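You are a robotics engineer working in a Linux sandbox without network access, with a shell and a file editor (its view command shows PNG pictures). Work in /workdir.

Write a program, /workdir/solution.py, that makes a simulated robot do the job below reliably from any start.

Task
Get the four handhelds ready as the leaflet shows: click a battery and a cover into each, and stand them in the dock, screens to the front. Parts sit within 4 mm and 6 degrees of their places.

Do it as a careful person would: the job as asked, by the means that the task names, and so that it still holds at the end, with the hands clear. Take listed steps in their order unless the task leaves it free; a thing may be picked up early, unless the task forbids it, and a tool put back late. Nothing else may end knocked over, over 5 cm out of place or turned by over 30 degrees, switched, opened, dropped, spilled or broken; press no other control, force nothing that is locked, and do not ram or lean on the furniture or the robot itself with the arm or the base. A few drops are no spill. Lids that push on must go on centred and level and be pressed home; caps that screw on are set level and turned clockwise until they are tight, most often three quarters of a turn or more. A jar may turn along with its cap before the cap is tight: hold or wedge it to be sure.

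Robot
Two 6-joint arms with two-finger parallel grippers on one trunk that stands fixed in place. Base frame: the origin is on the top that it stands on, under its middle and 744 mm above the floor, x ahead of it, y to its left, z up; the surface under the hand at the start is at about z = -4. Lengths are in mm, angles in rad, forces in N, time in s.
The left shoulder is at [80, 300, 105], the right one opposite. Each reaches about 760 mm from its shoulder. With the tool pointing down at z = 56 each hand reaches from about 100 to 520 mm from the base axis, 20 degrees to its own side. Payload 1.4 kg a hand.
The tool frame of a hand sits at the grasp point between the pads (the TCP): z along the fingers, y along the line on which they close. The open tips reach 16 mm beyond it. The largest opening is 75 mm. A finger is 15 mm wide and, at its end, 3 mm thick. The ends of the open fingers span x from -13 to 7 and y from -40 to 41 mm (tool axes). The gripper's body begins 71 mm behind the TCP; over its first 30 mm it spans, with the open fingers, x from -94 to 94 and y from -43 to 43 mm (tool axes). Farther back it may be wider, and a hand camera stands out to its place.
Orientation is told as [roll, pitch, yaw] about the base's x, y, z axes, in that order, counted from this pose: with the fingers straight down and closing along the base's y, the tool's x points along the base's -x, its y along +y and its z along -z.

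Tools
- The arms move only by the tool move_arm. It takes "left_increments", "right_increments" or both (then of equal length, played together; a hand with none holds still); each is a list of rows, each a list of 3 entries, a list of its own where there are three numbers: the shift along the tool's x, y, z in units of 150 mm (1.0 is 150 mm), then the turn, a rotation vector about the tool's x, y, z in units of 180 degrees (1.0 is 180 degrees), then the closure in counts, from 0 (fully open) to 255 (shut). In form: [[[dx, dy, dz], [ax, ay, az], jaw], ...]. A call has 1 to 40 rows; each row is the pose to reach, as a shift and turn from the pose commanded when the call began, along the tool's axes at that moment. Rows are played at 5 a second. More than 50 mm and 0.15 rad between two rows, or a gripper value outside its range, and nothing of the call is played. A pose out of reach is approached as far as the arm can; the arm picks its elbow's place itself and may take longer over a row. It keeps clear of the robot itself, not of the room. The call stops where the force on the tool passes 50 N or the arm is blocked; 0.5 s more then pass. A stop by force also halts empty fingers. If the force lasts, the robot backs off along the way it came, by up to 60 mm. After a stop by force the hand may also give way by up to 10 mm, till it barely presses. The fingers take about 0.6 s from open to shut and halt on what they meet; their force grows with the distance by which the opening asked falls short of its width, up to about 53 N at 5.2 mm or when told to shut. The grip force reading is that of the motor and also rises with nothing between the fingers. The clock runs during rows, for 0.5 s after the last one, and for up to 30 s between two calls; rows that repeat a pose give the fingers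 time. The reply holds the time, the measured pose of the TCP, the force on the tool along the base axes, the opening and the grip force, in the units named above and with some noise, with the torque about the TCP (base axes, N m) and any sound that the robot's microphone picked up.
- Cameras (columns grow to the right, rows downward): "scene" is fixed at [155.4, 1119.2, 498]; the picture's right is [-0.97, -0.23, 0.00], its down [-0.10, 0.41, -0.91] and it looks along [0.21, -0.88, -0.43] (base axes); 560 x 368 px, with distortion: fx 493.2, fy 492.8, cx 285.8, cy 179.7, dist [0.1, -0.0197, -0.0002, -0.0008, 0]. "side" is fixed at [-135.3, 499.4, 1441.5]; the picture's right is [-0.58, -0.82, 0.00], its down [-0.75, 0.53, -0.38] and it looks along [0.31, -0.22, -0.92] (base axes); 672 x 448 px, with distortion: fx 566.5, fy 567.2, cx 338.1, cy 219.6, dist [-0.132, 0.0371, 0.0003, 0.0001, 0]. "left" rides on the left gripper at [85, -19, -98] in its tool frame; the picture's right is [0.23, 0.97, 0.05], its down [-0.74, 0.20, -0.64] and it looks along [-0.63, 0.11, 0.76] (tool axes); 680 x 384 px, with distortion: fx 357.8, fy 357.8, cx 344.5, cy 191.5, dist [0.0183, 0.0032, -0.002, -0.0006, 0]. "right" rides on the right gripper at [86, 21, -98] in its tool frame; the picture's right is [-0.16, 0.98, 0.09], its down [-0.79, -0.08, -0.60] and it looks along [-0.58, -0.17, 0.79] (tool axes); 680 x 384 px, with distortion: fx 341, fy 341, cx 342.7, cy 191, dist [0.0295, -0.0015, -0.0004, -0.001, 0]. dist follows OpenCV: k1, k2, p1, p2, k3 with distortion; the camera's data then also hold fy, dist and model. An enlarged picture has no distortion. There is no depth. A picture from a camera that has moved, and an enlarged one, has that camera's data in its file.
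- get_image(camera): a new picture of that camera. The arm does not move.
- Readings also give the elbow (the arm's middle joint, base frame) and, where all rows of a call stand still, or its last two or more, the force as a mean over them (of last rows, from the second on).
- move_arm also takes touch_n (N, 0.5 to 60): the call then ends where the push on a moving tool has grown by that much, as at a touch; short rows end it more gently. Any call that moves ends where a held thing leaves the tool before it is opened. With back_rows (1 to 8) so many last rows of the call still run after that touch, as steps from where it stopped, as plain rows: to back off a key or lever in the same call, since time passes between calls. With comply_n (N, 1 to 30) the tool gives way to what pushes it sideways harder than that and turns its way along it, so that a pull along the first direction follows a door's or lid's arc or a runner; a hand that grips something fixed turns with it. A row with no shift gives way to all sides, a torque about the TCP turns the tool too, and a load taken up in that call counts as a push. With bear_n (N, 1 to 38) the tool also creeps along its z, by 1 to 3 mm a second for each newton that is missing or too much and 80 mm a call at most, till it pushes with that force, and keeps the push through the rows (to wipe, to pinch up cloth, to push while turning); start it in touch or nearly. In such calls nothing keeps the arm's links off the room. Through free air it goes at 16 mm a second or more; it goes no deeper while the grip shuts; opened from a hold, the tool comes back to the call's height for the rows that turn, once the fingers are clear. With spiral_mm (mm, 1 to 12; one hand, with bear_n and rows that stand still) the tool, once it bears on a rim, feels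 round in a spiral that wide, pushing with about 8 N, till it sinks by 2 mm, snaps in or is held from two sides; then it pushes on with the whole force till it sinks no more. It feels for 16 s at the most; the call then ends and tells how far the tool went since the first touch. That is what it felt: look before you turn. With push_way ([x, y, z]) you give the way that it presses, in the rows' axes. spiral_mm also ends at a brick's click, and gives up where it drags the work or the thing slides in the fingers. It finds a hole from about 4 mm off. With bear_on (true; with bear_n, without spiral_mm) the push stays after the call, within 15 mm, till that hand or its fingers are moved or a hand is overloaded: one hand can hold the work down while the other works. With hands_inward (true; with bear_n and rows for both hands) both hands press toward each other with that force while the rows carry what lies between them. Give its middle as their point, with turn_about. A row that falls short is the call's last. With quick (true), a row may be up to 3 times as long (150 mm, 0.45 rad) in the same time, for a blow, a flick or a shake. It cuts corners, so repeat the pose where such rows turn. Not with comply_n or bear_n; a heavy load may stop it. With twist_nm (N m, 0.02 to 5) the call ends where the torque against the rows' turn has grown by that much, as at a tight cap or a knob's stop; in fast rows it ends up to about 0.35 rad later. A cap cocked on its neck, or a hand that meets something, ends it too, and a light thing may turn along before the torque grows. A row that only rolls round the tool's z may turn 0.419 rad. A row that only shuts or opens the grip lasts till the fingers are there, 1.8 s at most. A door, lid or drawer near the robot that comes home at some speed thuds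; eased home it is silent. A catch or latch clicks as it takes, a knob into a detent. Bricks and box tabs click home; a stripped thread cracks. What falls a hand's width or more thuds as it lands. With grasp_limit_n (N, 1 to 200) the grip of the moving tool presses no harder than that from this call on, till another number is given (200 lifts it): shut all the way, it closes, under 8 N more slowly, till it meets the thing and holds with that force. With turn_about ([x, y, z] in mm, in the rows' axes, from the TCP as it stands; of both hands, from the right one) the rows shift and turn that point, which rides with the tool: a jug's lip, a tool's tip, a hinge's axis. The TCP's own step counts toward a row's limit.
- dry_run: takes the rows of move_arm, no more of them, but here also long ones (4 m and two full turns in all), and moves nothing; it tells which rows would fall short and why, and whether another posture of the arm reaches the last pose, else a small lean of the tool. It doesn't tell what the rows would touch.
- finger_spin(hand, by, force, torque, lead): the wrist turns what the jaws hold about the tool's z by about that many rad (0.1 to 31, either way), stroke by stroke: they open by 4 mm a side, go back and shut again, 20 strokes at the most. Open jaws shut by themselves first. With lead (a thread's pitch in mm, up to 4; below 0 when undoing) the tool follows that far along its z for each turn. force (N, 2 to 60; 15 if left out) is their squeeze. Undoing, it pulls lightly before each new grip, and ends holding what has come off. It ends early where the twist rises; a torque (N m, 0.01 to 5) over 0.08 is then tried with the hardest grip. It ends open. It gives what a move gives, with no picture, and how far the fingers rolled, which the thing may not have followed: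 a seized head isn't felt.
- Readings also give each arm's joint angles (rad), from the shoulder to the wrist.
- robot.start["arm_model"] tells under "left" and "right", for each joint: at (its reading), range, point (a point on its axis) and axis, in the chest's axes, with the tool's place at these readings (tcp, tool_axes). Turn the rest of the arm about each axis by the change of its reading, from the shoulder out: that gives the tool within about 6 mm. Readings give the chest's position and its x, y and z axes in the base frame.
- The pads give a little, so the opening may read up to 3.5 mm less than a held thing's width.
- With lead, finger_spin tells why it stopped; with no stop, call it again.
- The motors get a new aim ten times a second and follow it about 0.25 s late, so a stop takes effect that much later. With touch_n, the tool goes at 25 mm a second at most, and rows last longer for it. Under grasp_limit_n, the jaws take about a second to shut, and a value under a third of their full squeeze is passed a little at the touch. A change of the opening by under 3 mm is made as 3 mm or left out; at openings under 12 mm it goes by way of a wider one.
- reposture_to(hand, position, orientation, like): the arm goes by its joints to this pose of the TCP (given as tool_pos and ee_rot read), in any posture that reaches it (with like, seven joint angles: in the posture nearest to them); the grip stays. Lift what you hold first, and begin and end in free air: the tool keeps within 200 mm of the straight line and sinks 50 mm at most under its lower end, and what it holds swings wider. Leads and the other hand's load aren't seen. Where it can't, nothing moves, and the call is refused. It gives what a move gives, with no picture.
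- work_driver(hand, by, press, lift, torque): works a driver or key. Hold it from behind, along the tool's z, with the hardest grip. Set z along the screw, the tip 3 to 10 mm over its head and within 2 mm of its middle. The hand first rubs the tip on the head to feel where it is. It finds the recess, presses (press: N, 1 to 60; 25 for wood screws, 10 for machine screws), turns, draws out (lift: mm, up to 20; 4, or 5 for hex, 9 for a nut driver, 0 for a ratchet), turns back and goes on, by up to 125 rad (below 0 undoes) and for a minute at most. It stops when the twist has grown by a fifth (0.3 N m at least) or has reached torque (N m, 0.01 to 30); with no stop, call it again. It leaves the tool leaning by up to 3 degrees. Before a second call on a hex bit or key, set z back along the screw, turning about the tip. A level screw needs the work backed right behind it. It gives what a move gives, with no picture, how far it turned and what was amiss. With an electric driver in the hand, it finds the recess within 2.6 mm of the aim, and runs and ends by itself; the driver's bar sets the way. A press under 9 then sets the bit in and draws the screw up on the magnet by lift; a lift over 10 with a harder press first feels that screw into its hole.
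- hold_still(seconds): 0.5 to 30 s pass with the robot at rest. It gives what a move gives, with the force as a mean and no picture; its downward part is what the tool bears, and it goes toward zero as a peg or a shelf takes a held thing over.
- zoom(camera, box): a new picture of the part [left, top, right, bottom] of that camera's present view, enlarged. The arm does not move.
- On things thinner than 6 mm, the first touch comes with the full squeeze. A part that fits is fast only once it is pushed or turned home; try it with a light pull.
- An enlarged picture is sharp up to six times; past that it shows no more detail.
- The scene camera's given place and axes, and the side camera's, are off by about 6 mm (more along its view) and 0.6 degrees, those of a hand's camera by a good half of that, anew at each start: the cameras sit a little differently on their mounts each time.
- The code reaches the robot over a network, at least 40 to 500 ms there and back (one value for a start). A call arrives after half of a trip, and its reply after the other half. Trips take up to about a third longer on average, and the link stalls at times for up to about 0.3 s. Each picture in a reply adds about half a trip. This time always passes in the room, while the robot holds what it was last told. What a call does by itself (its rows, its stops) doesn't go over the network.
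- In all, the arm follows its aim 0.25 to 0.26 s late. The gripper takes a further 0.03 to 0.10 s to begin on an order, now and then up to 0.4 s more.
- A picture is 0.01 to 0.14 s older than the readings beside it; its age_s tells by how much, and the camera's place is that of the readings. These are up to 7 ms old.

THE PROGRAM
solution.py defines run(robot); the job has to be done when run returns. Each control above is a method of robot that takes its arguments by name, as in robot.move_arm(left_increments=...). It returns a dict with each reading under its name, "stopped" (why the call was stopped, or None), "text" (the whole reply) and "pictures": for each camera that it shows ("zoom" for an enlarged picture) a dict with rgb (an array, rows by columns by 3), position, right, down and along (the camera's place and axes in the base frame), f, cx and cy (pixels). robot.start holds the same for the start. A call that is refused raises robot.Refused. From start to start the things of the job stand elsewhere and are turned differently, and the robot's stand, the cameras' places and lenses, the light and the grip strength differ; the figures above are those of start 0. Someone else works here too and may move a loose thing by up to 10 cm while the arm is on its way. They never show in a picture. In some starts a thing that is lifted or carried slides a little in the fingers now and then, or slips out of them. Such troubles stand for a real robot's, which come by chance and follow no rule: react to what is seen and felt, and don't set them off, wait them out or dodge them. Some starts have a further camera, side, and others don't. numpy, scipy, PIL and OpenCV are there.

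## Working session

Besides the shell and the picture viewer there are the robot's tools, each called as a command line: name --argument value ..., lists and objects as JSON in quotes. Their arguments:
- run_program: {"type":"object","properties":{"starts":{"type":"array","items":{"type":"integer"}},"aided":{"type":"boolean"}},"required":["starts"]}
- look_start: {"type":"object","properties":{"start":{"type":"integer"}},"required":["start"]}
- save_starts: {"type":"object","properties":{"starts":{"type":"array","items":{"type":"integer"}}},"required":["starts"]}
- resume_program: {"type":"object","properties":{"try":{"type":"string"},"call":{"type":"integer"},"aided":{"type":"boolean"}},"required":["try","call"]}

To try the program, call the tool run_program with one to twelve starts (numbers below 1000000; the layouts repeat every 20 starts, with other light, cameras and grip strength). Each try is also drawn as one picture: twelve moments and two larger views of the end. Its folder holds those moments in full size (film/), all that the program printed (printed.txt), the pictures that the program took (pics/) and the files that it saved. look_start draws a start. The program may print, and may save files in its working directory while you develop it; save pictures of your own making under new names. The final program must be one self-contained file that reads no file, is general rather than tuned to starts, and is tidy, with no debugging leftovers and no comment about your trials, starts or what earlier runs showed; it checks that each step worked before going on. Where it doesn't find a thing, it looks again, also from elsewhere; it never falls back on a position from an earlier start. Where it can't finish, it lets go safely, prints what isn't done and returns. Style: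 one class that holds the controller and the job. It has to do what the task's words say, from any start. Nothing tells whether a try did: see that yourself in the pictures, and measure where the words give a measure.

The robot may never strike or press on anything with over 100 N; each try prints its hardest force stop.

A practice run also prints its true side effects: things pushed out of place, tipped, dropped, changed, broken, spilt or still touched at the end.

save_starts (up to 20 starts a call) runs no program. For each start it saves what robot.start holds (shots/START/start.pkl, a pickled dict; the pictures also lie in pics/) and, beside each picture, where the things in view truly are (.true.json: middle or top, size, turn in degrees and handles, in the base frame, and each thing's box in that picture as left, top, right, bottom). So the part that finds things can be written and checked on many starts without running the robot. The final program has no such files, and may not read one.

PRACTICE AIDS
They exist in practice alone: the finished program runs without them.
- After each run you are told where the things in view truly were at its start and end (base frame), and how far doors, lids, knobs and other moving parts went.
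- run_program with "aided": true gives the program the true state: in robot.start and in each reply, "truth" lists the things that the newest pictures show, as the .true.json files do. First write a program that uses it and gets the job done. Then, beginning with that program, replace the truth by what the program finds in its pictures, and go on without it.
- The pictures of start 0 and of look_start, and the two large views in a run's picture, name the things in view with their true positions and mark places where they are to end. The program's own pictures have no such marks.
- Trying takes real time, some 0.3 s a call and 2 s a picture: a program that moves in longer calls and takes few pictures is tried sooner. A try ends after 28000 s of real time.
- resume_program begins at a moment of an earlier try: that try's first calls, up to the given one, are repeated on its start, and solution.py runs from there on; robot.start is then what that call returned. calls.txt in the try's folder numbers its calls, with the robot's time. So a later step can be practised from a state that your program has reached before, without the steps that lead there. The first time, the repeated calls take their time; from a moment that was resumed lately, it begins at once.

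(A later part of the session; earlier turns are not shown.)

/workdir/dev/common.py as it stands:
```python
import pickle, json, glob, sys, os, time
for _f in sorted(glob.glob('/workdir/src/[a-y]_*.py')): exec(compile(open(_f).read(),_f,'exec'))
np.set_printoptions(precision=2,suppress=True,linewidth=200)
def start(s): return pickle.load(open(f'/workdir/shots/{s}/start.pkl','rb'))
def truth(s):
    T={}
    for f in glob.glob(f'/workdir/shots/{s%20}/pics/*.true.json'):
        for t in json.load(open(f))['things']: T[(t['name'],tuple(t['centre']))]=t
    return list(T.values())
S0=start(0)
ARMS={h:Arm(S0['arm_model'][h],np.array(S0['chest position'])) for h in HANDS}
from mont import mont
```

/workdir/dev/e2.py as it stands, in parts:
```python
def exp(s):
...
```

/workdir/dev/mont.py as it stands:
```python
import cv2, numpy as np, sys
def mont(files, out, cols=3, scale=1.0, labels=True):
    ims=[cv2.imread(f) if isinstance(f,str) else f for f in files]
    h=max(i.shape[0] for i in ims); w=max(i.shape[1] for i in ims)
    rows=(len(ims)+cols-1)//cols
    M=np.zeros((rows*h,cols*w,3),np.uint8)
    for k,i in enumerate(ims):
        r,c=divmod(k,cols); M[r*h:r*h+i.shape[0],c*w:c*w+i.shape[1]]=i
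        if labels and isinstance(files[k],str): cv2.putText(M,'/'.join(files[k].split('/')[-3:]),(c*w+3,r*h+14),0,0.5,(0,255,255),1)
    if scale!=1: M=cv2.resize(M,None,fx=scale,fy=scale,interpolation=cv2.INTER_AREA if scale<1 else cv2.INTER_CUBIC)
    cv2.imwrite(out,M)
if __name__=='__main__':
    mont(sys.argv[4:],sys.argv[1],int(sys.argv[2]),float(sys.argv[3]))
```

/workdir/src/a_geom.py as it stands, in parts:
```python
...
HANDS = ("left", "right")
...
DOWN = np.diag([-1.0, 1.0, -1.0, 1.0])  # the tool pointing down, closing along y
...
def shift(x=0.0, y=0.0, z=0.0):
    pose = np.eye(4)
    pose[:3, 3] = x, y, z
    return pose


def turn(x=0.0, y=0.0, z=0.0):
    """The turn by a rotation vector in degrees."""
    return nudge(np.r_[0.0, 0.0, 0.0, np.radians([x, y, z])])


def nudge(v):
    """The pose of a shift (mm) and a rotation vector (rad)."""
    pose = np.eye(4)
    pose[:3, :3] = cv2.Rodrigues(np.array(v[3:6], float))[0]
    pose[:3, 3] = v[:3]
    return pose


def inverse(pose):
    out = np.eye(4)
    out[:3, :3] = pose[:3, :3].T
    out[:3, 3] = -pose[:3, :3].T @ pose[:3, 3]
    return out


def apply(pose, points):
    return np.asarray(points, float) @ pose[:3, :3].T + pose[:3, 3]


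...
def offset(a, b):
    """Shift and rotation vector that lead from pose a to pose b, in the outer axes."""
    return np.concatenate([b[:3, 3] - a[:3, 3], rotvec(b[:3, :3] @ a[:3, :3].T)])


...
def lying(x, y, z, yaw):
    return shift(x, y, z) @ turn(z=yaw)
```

run_program --starts '[11]' --aided true

```text
start 11: the program ran to its end; ended at 63 s after 60 calls; force stops 0; side effects: none; picture: runs/005_start11/film.png
truly, at the start (base frame, mm): charging dock middle [489.0, 5.0, 27.0], turned -90.0 degrees; handheld middle [318.0, 126.0, 11.0], turned -99.0 degrees; handheld middle [327.0, 35.0, 11.0], turned 91.0 degrees; handheld middle [324.0, -33.0, 11.0], turned 92.0 degrees; handheld middle [324.0, -102.0, 11.0], turned 95.0 degrees; battery middle [296.0, 342.0, 8.0], turned 119.0 degrees; battery cover middle [270.0, -239.0, 6.0], turned -25.0 degrees; battery middle [311.0, 269.0, 8.0], turned -169.0 degrees; battery cover middle [253.0, -331.0, 6.0], turned 99.0 degrees; battery middle [379.0, 351.0, 8.0], turned -118.0 degrees; battery cover middle [374.0, -243.0, 6.0], turned 177.0 degrees; battery middle [376.0, 281.0, 8.0], turned 72.0 degrees; battery cover middle [347.0, -338.0, 6.0], turned -138.0 degrees; battery tray middle [342.0, 307.0, 2.0], turned -85.0 degrees; cover tray middle [308.0, -285.0, 2.0], turned -97.0 degrees; leaflet middle [603.0, 434.0, 127.0], turned -88.0 degrees
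truly, at the end (base frame, mm): charging dock middle [489.0, 5.0, 27.0], turned -90.0 degrees; handheld middle [318.0, 126.0, 11.0], turned -99.0 degrees; handheld middle [327.0, 35.0, 11.0], turned 91.0 degrees; handheld middle [324.0, -33.0, 11.0], turned 92.0 degrees; handheld middle [324.0, -102.0, 11.0], turned 95.0 degrees; battery middle [296.0, 342.0, 8.0], turned 119.0 degrees; battery cover middle [270.0, -239.0, 6.0], turned -25.0 degrees; battery middle [311.0, 269.0, 8.0], turned -169.0 degrees; battery cover middle [253.0, -331.0, 6.0], turned 99.0 degrees; battery middle [379.0, 351.0, 8.0], turned -118.0 degrees; battery cover middle [374.0, -243.0, 6.0], turned 177.0 degrees; battery middle [376.0, 281.0, 8.0], turned 72.0 degrees; battery cover middle [347.0, -338.0, 6.0], turned -138.0 degrees; cover tray middle [308.0, -285.0, 2.0], turned -97.0 degrees; battery tray middle [342.0, 307.0, 2.0], turned -85.0 degrees; green plug middle [243.0, 595.0, 2.0], turned -84.0 degrees
0.1] [-0.   0.4  0.1] F [2.6, -0.6, 1.2] op 75.0 0.2 []
4.7 left at [372.  315.9  55. ] err [-0.4  1.   0.1] [ 0.4 -0.2 -0.5] F [-0.6, -0.3, 1.5] op 75.0 0.1 []
5.8 left at [307.6 302.6  55.3] err [ 0.2 -0.3  0.4] [-0.1  0.2  0.1] F [3.3, 1.4, 0.5] op 75.0 0.1 []
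8.5 left at [332.3  68.7 108.6] err [-0.6 -0.   0.7] [-0.  -0.1 -0.2] F [-0.8, 1.1, 0.2] op 75.0 0.0 []
9.8 left at [324.9 160.5 105.9] err [ 1.   0.8 -2. ] [0.4 0.  0.3] F [3.3, 1.0, 0.8] op 75.0 0.0 []
13.3 left at [314.9 125.9  95.3] err [-0.2 -0.6  0.2] [-0.3  0.   0.5] F [-3.2, 2.1, -1.6] op 75.0 0.1 []
16.3 left at [317.5 129.5  94. ] err [ 0.   0.6 -1.1] [0.2 0.3 0.5] F [3.8, -1.6, 1.0] op 75.0 0.0 []
19.4 left at [297.9 300.3 132.9] err [ 1.9  0.3 -0.8] [ 0.1 -0.3 -0.5] F [2.5, 0.8, 0.9] op 75.0 0.0 []
21.6 left at [425.3 126.  131.2] err [-2.2  1.   0.3] [ 0.1  0.4 -0.2] F [-3.9, 2.7, -2.5] op 75.0 0.1 []
23.9 left at [298.3 300.  134.1] err [2.3 0.  0.4] [0.4 0.  0.4] F [2.6, 0.1, 0.1] op 75.0 0.0 []
25.1 right at [ 294.  -299.7  133.8] err [-1.9  0.3  0.1] [ 0.2  0.3 -0.3] F [2.6, -0.1, 2.1] op 75.0 0.2 []
28.4 right at [ 372.7 -277.1   53.6] err [-1.3 -0.   0.7] [-0.1  0.2  0.5] F [-1.5, 0.7, 0.7] op 75.0 0.1 []
29.9 right at [ 270.6 -272.9   54.4] err [0.6 0.2 1.5] [ 0.5  0.4 -0.1] F [2.8, 0.2, 0.0] op 75.0 0.1 []
33.5 right at [ 279.8 -238.5   63.1] err [-0.3  0.5  0. ] [ 0.3 -0.  -0.5] F [-0.9, -0.5, -1.7] op 75.0 0.1 []
34.8 right at [ 244.6 -239.2   77.1] err [-1.  -0.2  0.1] [0.2 0.8 0.2] F [2.0, 0.1, 1.5] op 75.0 0.0 []
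36.5 right at [ 296.3 -299.4  133. ] err [ 0.4  0.6 -0.7] [ 0.1 -0.2 -0.2] F [-3.2, 0.0, -1.9] op 75.0 0.0 []
38.8 right at [ 426.3 -116.   131.2] err [-1.2 -1.   0.3] [0.2 0.5 0.2] F [2.6, 2.1, 1.2] op 75.0 0.0 []
41.5 right at [ 493.6 -120.7  112.6] err [10.5  4.4  1.4] [ 1.1 -3.  -0.3] F [-5.4, -3.0, -1.6] op 75.0 0.1 []
43.5 right at [ 488.4 -185.4  123.9] err [-0.6 -1.  -1.3] [-0.4  0.2 -0.2] F [-3.9, 0.5, -1.3] op 75.0 0.1 []
47.1 right at [ 296.3 -299.1  133.7] err [0.4 0.9 0. ] [ 0.5 -0.1  0.2] F [1.9, 0.1, 0.9] op 75.0 0.1 []
48.7 left at [243.8 426.  134. ] err [-0.4  1.4  0.3] [0.4 0.3 0.4] F [1.2, 1.1, 0.9] op 75.0 0.1 []
52.2 left at [288.4 381.2 133.9] err [0.2 0.5 0.2] [ 0.1  0.2 -0.3] F [0.4, 0.1, 0.6] op 75.0 0.0 []
SLACK -0.6478048071432582
58.3 left at [288.7 467.2 133.5] err [ 0.5 -1.4 -0.2] [-0.   0.1  0.8] F [1.5, 1.8, 1.7] op 75.0 0.1 []
63.1 left at [257.9 394.  133.8] err [0.8 0.4 0.1] [-0.1  0.1 -0.4] F [-2.2, -1.7, -1.3] op 75.0 0.2 []
```

```bash
cd /workdir/dev; python3 - <<'E'
from common import *
st,log=pickle.load(open('../runs/005_start11/log.pkl','rb'))
L=[l[2]['rgb'][...,::-1] for l in log if l[0]=='zoom']
print(len(L))
g=lambda a:(255*(a/255.)**0.55).astype(np.uint8)
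mont([L[i] if i<6 else g(L[i]) for i in (0,2,5,6,9,10,11,12,13,14,15,16)],'m1.png',3,1)
E
```

```text
22
```

View /workdir/dev/m1.png

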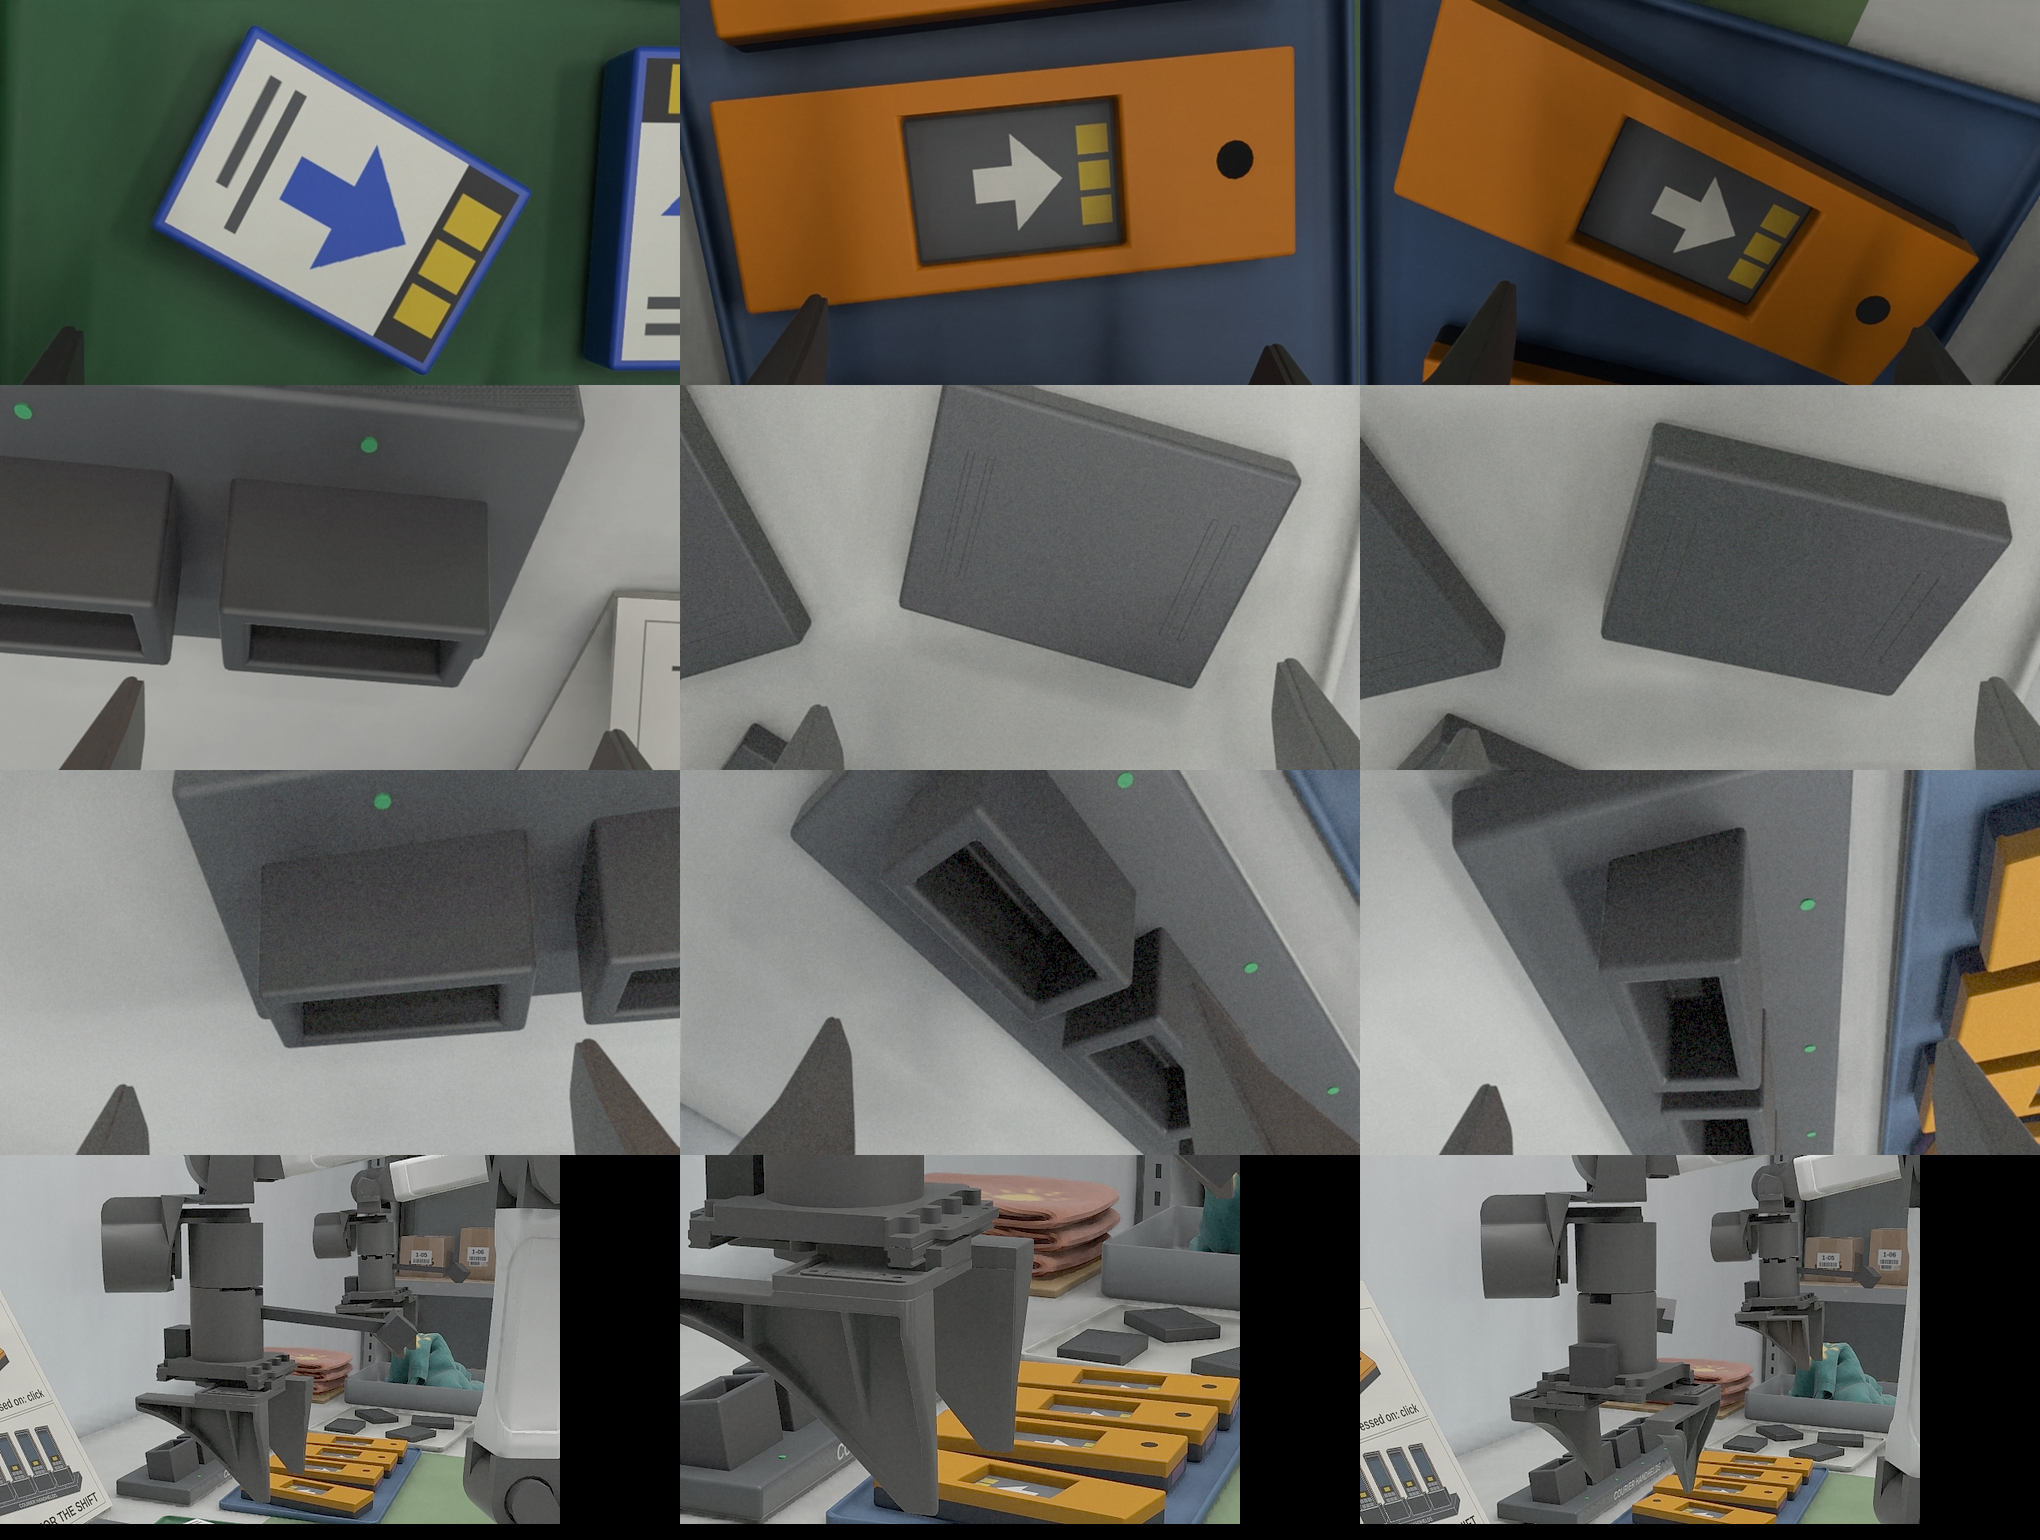

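```bash
cd /workdir/dev; cat > rect.py <<'E'
import cv2,numpy as np
def rect(img,px,mm,k,ext,step=5):
    # mm: (x,y) ; picture: y to right, x down
    ex,ey=ext
    dst=np.float32([[(y+ey)*k,(x+ex)*k] for x,y in mm])
    H=cv2.getPerspectiveTransform(np.float32(px),dst)
    o=cv2.warpPerspective(img,H,(int(2*ey*k),int(2*ex*k)),flags=cv2.INTER_CUBIC)
    return grid(o,k,ext,step)
def grid(o,k,ext,step=5):
    ex,ey=ext; o=np.ascontiguousarray(o); g=o.copy()
    for y in range(-(ey//step)*step,ey+1,step):
        cv2.line(g,(int((y+ey)*k),0),(int((y+ey)*k),9999),(255,255,0),1); cv2.putText(o,str(y),(int((y+ey)*k)+2,12),0,0.4,(255,255,255))
    for x in range(-(ex//step)*step,ex+1,step):
        cv2.line(g,(0,int((x+ex)*k)),(9999,int((x+ex)*k)),(255,255,0),1); cv2.putText(o,str(x),(2,int((x+ex)*k)-2),0,0.4,(255,255,255))
    return cv2.addWeighted(o,.7,g,.3,0)
E
python3 - <<'E'
from common import *
from rect import *
st,log=pickle.load(open('../runs/005_start11/log.pkl','rb'))
L=[l[2]['rgb'][...,::-1] for l in log if l[0]=='zoom']
a=rect(L[0],[(253,25),(531,193),(427,376),(151,225)],[(-18.5,-27.5),(-18.5,27.5),(18.5,27.5),(18.5,-27.5)],14,(22,32))
b=rect(L[2],[(30,101),(615,45),(616,254),(69,315)],[(-27,-75),(-27,75),(27,75),(27,-75)],10,(30,80))
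mont([a,b],'m1.png',1,1)
E
```

```text
(no output)
```

View /workdir/dev/m1.png

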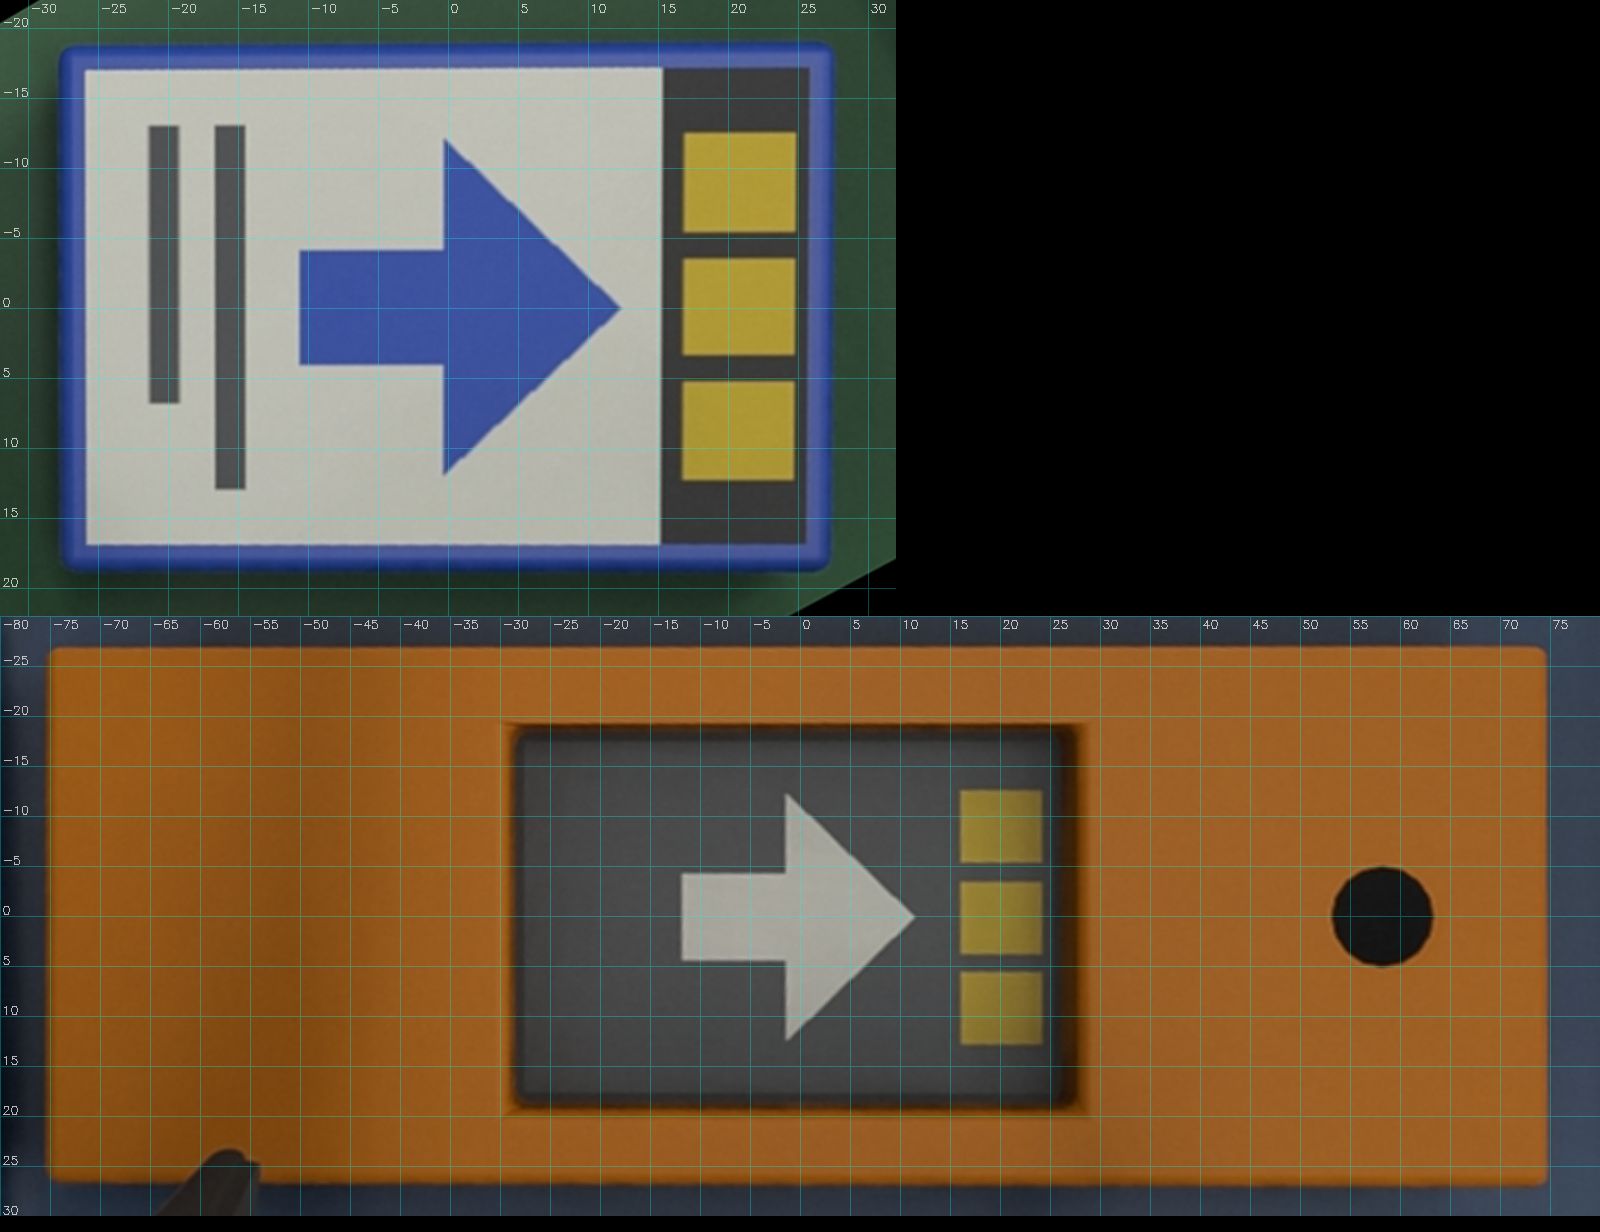

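```bash
cd /workdir; cat > src/c_shape.py <<'E'


# ---------------------------------------------------------------- shapes

LIGHT = np.array([0.33, 0.34, 0.33])  # colour contrasts: what grows towards the inside of an edge
ORANGE = np.array([1.0, -0.4, -0.6])
BLUE = np.array([-0.4, -0.6, 1.0])
GOLD = np.array([0.5, 0.5, 0.0])
EYE = np.eye(3)


def rectangle(x0, x1, y0, y1):
    return [(x0, y0), (x1, y0), (x1, y1), (x0, y1)]


def disc(x, y, radius, corners=10):
    return [(x + radius * math.cos(a), y + radius * math.sin(a))
            for a in np.linspace(0, 2 * np.pi, corners, endpoint=False)]


def arrow(tail, neck, tip, shaft, barb):
    return [(-shaft, tail), (shaft, tail), (shaft, neck), (barb, neck), (0, tip), (-barb, neck), (-shaft, neck)]


class Shape:
    """Points on the edges of a thing, and the blocks by which it hides things."""

    def __init__(self, step):
        self.step = step
        self.rows, self.blocks = [], []

    def edge(self, a, b, face, flank, tint, rounding=0.0, weight=1.0, crease=0.0, either=False):
        """An edge between two faces. It counts by `weight` as an outline or a printed line
        (no flank), and by `crease` where both faces show. `either`: of any polarity."""
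        a, b = np.array(a, float), np.array(b, float)
        length = np.linalg.norm(b - a)
        count = max(1, int(length / self.step))
        for t in (np.arange(count) + 0.8) / (count + 0.6):
            self.rows.append(np.r_[a + t * (b - a), (b - a) / length, face, flank, tint,
                                   rounding, weight, crease, either])

    def mark(self, frame, polygon, tint, weight=1.0, sides=None):
        """A printed polygon, anticlockwise in the xy plane of a frame."""
        corners = apply(frame, [(x, y, 0) for x, y in polygon])
        for i in sides or range(len(corners)):
            self.edge(corners[i], corners[(i + 1) % len(corners)], frame[:3, 2], np.zeros(3), tint, weight=weight)

    def box(self, frame, half, tint, rounding, top=1.0, upright=1.0, bottom=1.0, crease=0.0, either=False):
        half, rot = np.array(half, float), frame[:3, :3]
        for along, first, second in ((0, 2, 1), (1, 2, 0), (2, 0, 1)):
            for s, t in itertools.product((1, -1), repeat=2):
                weight = upright if along == 2 else top if s > 0 else bottom
                middle = (s * EYE[first] + t * EYE[second]) * half
                reach = EYE[along] * (half - rounding)
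                if weight:
                    self.edge(apply(frame, middle - reach), apply(frame, middle + reach), s * rot[:, first],
                              t * rot[:, second], tint, rounding, weight,
                              crease if along != 2 and s > 0 else 0.0, either)

    def block(self, frame, half):
        self.blocks.append((frame, np.array(half, float)))

    def done(self):
        table = np.array(self.rows)
        self.point, self.along, self.face, self.flank, self.tint = (table[:, i:i + 3] for i in range(0, 15, 3))
        self.rounding, self.weight, self.crease, self.either = table[:, 15:].T
        return self

    def seen_from(self, eye):
        """The edge points that face an eye: index, place, way to the inside and weight."""
        ray = eye - self.point
        ray /= np.linalg.norm(ray, axis=1)[:, None]
        on_face, on_flank = (self.face * ray).sum(1), (self.flank * ray).sum(1)
        printed = ~self.flank.any(1)
        outline = ~printed & (on_face * on_flank < 0)
        weight = np.where(outline | printed & (on_face > 0.2), self.weight,
                          self.crease * ((on_face > 0.1) & (on_flank > 0)))
        both = self.face + self.flank
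        out = np.where(outline[:, None], np.cross(self.along, ray), both)
        out *= (np.sign((out * both).sum(1)) / (np.linalg.norm(out, axis=1) + 1e-9))[:, None]
        inside = np.where(printed[:, None], np.cross(self.face, self.along),
                          np.where(outline[:, None], -out, -self.flank))
        point = self.point + self.rounding[:, None] * (out - both)
        index = np.flatnonzero(weight > 0)
        index = index[~hidden(eye, point[index], self.blocks, -0.7)]
        return index, point[index], inside[index], weight[index]


def hidden(eye, points, blocks, margin):
    """Which points lie behind one of the blocks, grown by a margin."""
    out = np.zeros(len(points), bool)
    for frame, half in blocks:
        back = inverse(frame)
        start = apply(back, eye)
        ray = apply(back, points) - start + 1e-9
        a, b = (-half - margin - start) / ray, (half + margin - start) / ray
        enter, leave = np.minimum(a, b).max(1), np.maximum(a, b).min(1)
        out |= (enter < leave) & (enter < 1) & (leave > 0)
    return out
E
cat > src/e_view.py <<'E'


# ---------------------------------------------------------------- pictures

class View:
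    """A picture without distortion; all poses given to it are in the camera's axes."""

    def __init__(self, picture):
        self.f, self.centre = picture["f"], np.array([picture["cx"], picture["cy"]])
        self.matrix = np.array([[self.f, 0, self.centre[0]], [0, self.f, self.centre[1]], [0, 0, 1]])
        self.rgb = picture["rgb"].astype(np.float32)
        self.free = np.ones(self.rgb.shape[:2], np.uint8)
        if picture.get("dist") is not None:
            lens = self.matrix.copy()
            lens[1, 1] = picture["fy"]
            maps = cv2.initUndistortRectifyMap(lens, np.array(picture["dist"], float), None, self.matrix,
                                               self.free.shape[::-1], cv2.CV_32FC1)
            self.rgb = cv2.remap(self.rgb, *maps, cv2.INTER_CUBIC, borderMode=cv2.BORDER_REPLICATE)
            self.free = cv2.remap(self.free, *maps, cv2.INTER_NEAREST)
        self.free = cv2.erode(self.free, np.ones((5, 5), np.uint8), borderValue=0)
        self.pose = shift(*picture["position"])
        axes = np.array([picture["right"], picture["down"], picture["along"]]).T
        self.pose[:3, :3] = Rotation.from_matrix(axes).as_matrix()

    def project(self, points):
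        return self.centre + self.f * points[..., :2] / np.maximum(points[..., 2:], 1.0)

    def shows(self, points):
        """Which points fall on a free part of the picture."""
        u, v = np.rint(self.project(points)).astype(int).T
        height, width = self.free.shape
        ok = (points[:, 2] > 20) & (u >= 0) & (u < width) & (v >= 0) & (v < height)
        ok[ok] = self.free[v[ok], u[ok]] > 0
        return ok

    def edges(self, shape, pose, blocks=()):
        """The shape's edge points in view: index, place, pixel, normal to the inside and weight."""
        index, point, inside, weight = shape.seen_from(inverse(pose)[:3, 3])
        point = apply(pose, point)
        ok = self.shows(point) & ~hidden(np.zeros(3), point, blocks, 1.0)
        index, point, inside, weight = index[ok], point[ok], inside[ok], weight[ok]
        pixel = self.project(point)
        along = self.project(point + 0.1 * shape.along[index] @ pose[:3, :3].T) - pixel
        normal = along[:, ::-1] * (1, -1) / (np.linalg.norm(along, axis=1)[:, None] + 1e-12)
        inward = self.project(point + 0.1 * inside @ pose[:3, :3].T) - pixel
        normal *= np.sign((normal * inward).sum(1))[:, None]
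        spacing = np.linalg.norm(along, axis=1) * 10 * shape.step
        return index, point, pixel, normal, weight * np.minimum(1, spacing / 5)

    def slopes(self, shape, index, pixel, normal, reach):
        """The contrast along each edge's normal, in half pixels."""
        steps = np.arange(-2 * reach - 2, 2 * reach + 3) / 2
        line = pixel[:, None] + steps[:, None] * normal[:, None]
        side = 1.2 * normal[:, None, ::-1] * (1, -1)
        colour = sum(cv2.remap(self.rgb, (line + k * side).astype(np.float32), None, cv2.INTER_LINEAR,
                               borderMode=cv2.BORDER_REPLICATE) for k in (-1, 0, 1)) / 3
        value = np.einsum("ijk,ik->ij", colour, shape.tint[index])
        slope = ndimage.correlate1d(value, [-0.3, -0.45, 0, 0.45, 0.3], axis=1)[:, 2:-2]
        return steps[2:-2], np.where(shape.either[index, None] > 0, np.abs(slope), slope)

    def match(self, shape, index, pixel, normal, reach):
        """For each edge point, how far along its normal the picture has that edge, and how strong."""
        steps, slope = self.slopes(shape, index, pixel, normal, reach + 1)
        before, here, after = slope[:, :-2], slope[:, 1:-1], slope[:, 2:]
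        merit = here * (here >= before) * (here > after) * np.exp(-(steps[1:-1] / (reach + 1)) ** 2)
        best = merit.argmax(1)
        rows = np.arange(len(best))
        a, b, c = before[rows, best], here[rows, best], after[rows, best]
        fine = np.clip(0.25 * (a - c) / np.minimum(a - 2 * b + c, -1e-6), -0.25, 0.25)
        return steps[1 + best] + fine, np.where(merit[rows, best] > 0, b, 0)

    def jacobian(self, pose, point, normal):
        """How the edge points move along their normals with a nudge of the thing."""
        depth = point[:, 2:]
        pull = self.f / depth * np.c_[normal, -(normal * point[:, :2] / depth).sum(1)]
        return np.c_[pull @ pose[:3, :3], np.cross(point - pose[:3, 3], pull) @ pose[:3, :3]]

    def fit(self, shape, pose, spread, blocks=(), reaches=(6, 4, 3, 2, 2)):
        """Fit a shape to the picture's edges, from a guess that is good to `spread` (its own axes)."""
        guess, prior = pose, np.diag(1 / np.asarray(spread, float) ** 2)
        for reach in reaches:
            index, point, pixel, normal, weight = self.edges(shape, pose, blocks)
            if len(index) < 12:
                return Fit(guess)
            miss, strength = self.match(shape, index, pixel, normal, reach)
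            trust = weight * np.clip((strength - 1.5) / 4, 0, 1)
            jac = self.jacobian(pose, point, normal)
            back = offset(np.eye(4), inverse(pose) @ guess)
            step, left = np.zeros(6), miss
            for width in (0.8 * reach, 0.5 * reach, 0.3 * reach):
                share = trust / (1 + (left / width) ** 2) ** 2
                information = jac.T @ (jac * share[:, None]) / EDGE_NOISE ** 2
                pull = jac.T @ (share * miss) / EDGE_NOISE ** 2
                step = np.linalg.solve(information + prior, pull + prior @ back)
                left = miss - jac @ step
            pose = pose @ nudge(step)
        good = (trust * (np.abs(left) < 1)).sum()
        return Fit(pose, information, pull - information @ step, good / weight.sum(), good)


EDGE_NOISE = 0.7  # pixels


class Fit:
    """A measured pose: the cost of a nudge v of it is v'Iv/2 - pull'v. `score` is the share of
    the edges in view that were found, `support` their amount."""

    def __init__(self, pose, information=None, pull=None, score=0.0, support=0.0):
        self.pose, self.information, self.pull, self.score, self.support = pose, information, pull, score, support
E
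cat > dev/pm.py <<'E'
# parametric models, for measuring
def battery_p(p):
    s=Shape(2.5); top=shift(z=p['top'])
    s.box(np.eye(4),(p['w'],27.5,7),BLUE,p['r'],bottom=0.3)
    s.mark(top,rectangle(-p['lw'],p['lw'],p['l0'],p['l1']),GOLD)
    s.mark(top,rectangle(-p['lw'],p['lw'],p['l1'],p['l2']),-BLUE,0.3,(1,2,3))
    s.mark(top,arrow(p['a0'],p['a1'],p['a2'],p['as'],p['ab']),-GOLD)
    for x in (-p['pp'],0,p['pp']): s.mark(top,rectangle(x-p['pw'],x+p['pw'],p['p0'],p['p1']),GOLD)
    s.mark(top,rectangle(-13,7,p['b0'],p['b1']),-LIGHT,0.5,(0,2)); s.mark(top,rectangle(-13,13,p['b2'],p['b3']),-LIGHT,0.5,(0,2))
    s.block(np.eye(4),(18.5,27.5,7)); return s.done()
PB=dict(top=7.1,w=18.6,r=1.2,lw=17,l0=-26,l1=15.2,l2=26,a0=-10.6,a1=-.3,a2=12.4,ab=12,pp=8.9,pw=3.5,p0=16.8,p1=24.8,b0=-21.4,b1=-19.2,b2=-16.7,b3=-14.5,**{'as':4.1})
def hand_p(p):
    s=Shape(3.0); t=p['t']
    s.box(shift(z=11-t/2),(p['w'],75,t/2),ORANGE,p['r'],bottom=0,upright=0.5,crease=0.2)
    for yaw,a,b,c,d in ((0,p['w'],75,p['bw'],p['bl']),(90,75,p['w'],p['bl'],p['bw']),(180,p['w'],75,p['bw'],p['bl']),(270,75,p['w'],p['bl'],p['bw'])):
        s.mark(turn(z=yaw)@shift(y=-b)@turn(x=90),rectangle(-a+1,a-1,11-t,11),ORANGE,0.5,(0,))
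        F=shift(y=p['by'])@turn(z=yaw)
        s.edge(apply(F,(-c,-d,11)),apply(F,(c,-d,11)),EYE[2],F[:3,1],ORANGE,p['br'],1,0.2)
    fl=shift(z=p['fl'])
    s.mark(fl,arrow(p['a0'],p['a1'],p['a2'],p['as'],p['ab']),LIGHT)
    for x in (-p['pp'],0,p['pp']): s.mark(fl,rectangle(x-p['pw'],x+p['pw'],p['p0'],p['p1']),GOLD)
    s.mark(shift(z=p['dz']),disc(0,p['dy'],p['dr']),-ORANGE)
    s.block(shift(z=-4),(27,75,7))
    for k in (1,-1): s.block(shift(k*23.15,0,7),(3.85,75,4)); s.block(shift(0,k*51.65,7),(27,23.35,4))
    return s.done()
PH=dict(t=8,w=27,r=1.2,bw=19.3,bl=28.3,by=0,br=1.5,fl=3.2,a0=-11.5,a1=-.5,a2=13,ab=12.8,pp=9.4,pw=3.7,p0=17.6,p1=26,dz=11.2,dy=58.5,dr=5.2,**{'as':4.4})
def cover_p(p):
    s=Shape(2.5); s.box(np.eye(4),(p['w'],34,p['h']),-LIGHT,p['r'],bottom=0.6); s.block(np.eye(4),(24,34,5.5)); return s.done()
PC=dict(w=24,h=5.5,r=1.2)
def dock_p(p):
    s=Shape(4.0); h=p['h']
    s.box(shift(z=h/2),(180,p['w'],h/2),-LIGHT,p['r'],bottom=0.5); s.block(shift(z=h/2),(180,p['w'],h/2))
    for k in (-1.5,-.5,.5,1.5):
        M=shift(k*p['pitch'],p['my'],p['mz'])@turn(x=-p['lean'])
        s.box(M@shift(z=-17),(p['pw'],p['pt'],17),-LIGHT,p['pr'],bottom=0); s.block(M@shift(z=-22),(p['pw'],p['pt'],22))
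        s.mark(M@shift(z=-p['iz']),rectangle(-p['iw'],p['iw'],-p['it'],p['it']),-LIGHT,0.5,(1,2,3))
        s.mark(shift(z=p['lz']),disc(k*p['pitch'],p['ly'],p['lr'],6),np.array([-.5,1,-.5]),2)
    return s.done()
PD=dict(h=18,w=50,r=2,pitch=82,my=15,mz=57,lean=12,pw=34,pt=18,pr=1.5,iw=28.5,it=12.5,iz=3,lz=18.3,ly=-36,lr=2.3)
def draw(view,items,k=2):
    o=cv2.resize(np.clip(view.rgb,0,255).astype(np.uint8)[...,::-1],None,fx=k,fy=k,interpolation=cv2.INTER_CUBIC)
    o=(255*(o/255.)**0.7).astype(np.uint8)
    cs,_=cv2.findContours(cv2.resize(view.free,None,fx=k,fy=k,interpolation=0),cv2.RETR_LIST,1); cv2.drawContours(o,cs,-1,(255,0,255),1)
    for it in items:
        sh,T=it[:2]; i,P,px,n,w=view.edges(sh,T,it[3] if len(it)>3 else ())
        for p in px: cv2.circle(o,tuple(np.rint(((p+.5)*k-.5)*16).astype(int)),12,(0,255,0),-1,cv2.LINE_AA,4)
        if len(it)>2 and len(px): cv2.putText(o,it[2],tuple((px.mean(0)*k).astype(int)),0,0.5,(255,255,0),2)
    return o
def tpose(t):
    T=lying(*t['centre'],t['yaw'])
    if t['name']=='charging dock': T[2,3]=t['foot_top_z'][0]
    return T
def unscale(T,s): T=T.copy(); T[:3,3]/=s; return T
def readpose(r,h):
    T=shift(*r[h+'_tool_pos']); T[:3,:3]=Rotation.from_euler('xyz',r[h+'_ee_rot']).as_matrix(); return T@DOWN
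E
echo "exec(open('/workdir/dev/pm.py').read())" >> dev/common.py
cd dev; python3 - <<'E'
from common import *
ims=[]
for s in (0,1,5,12):
  for h in HANDS:
    v=View(start(s)['pictures'][h]); ims.append((255*(np.clip(v.rgb,0,255)/255)**0.45).astype(np.uint8)[130:,:,::-1])
mont(ims,'m1.png',2,1.5)
E
```

```text
(no output)
```

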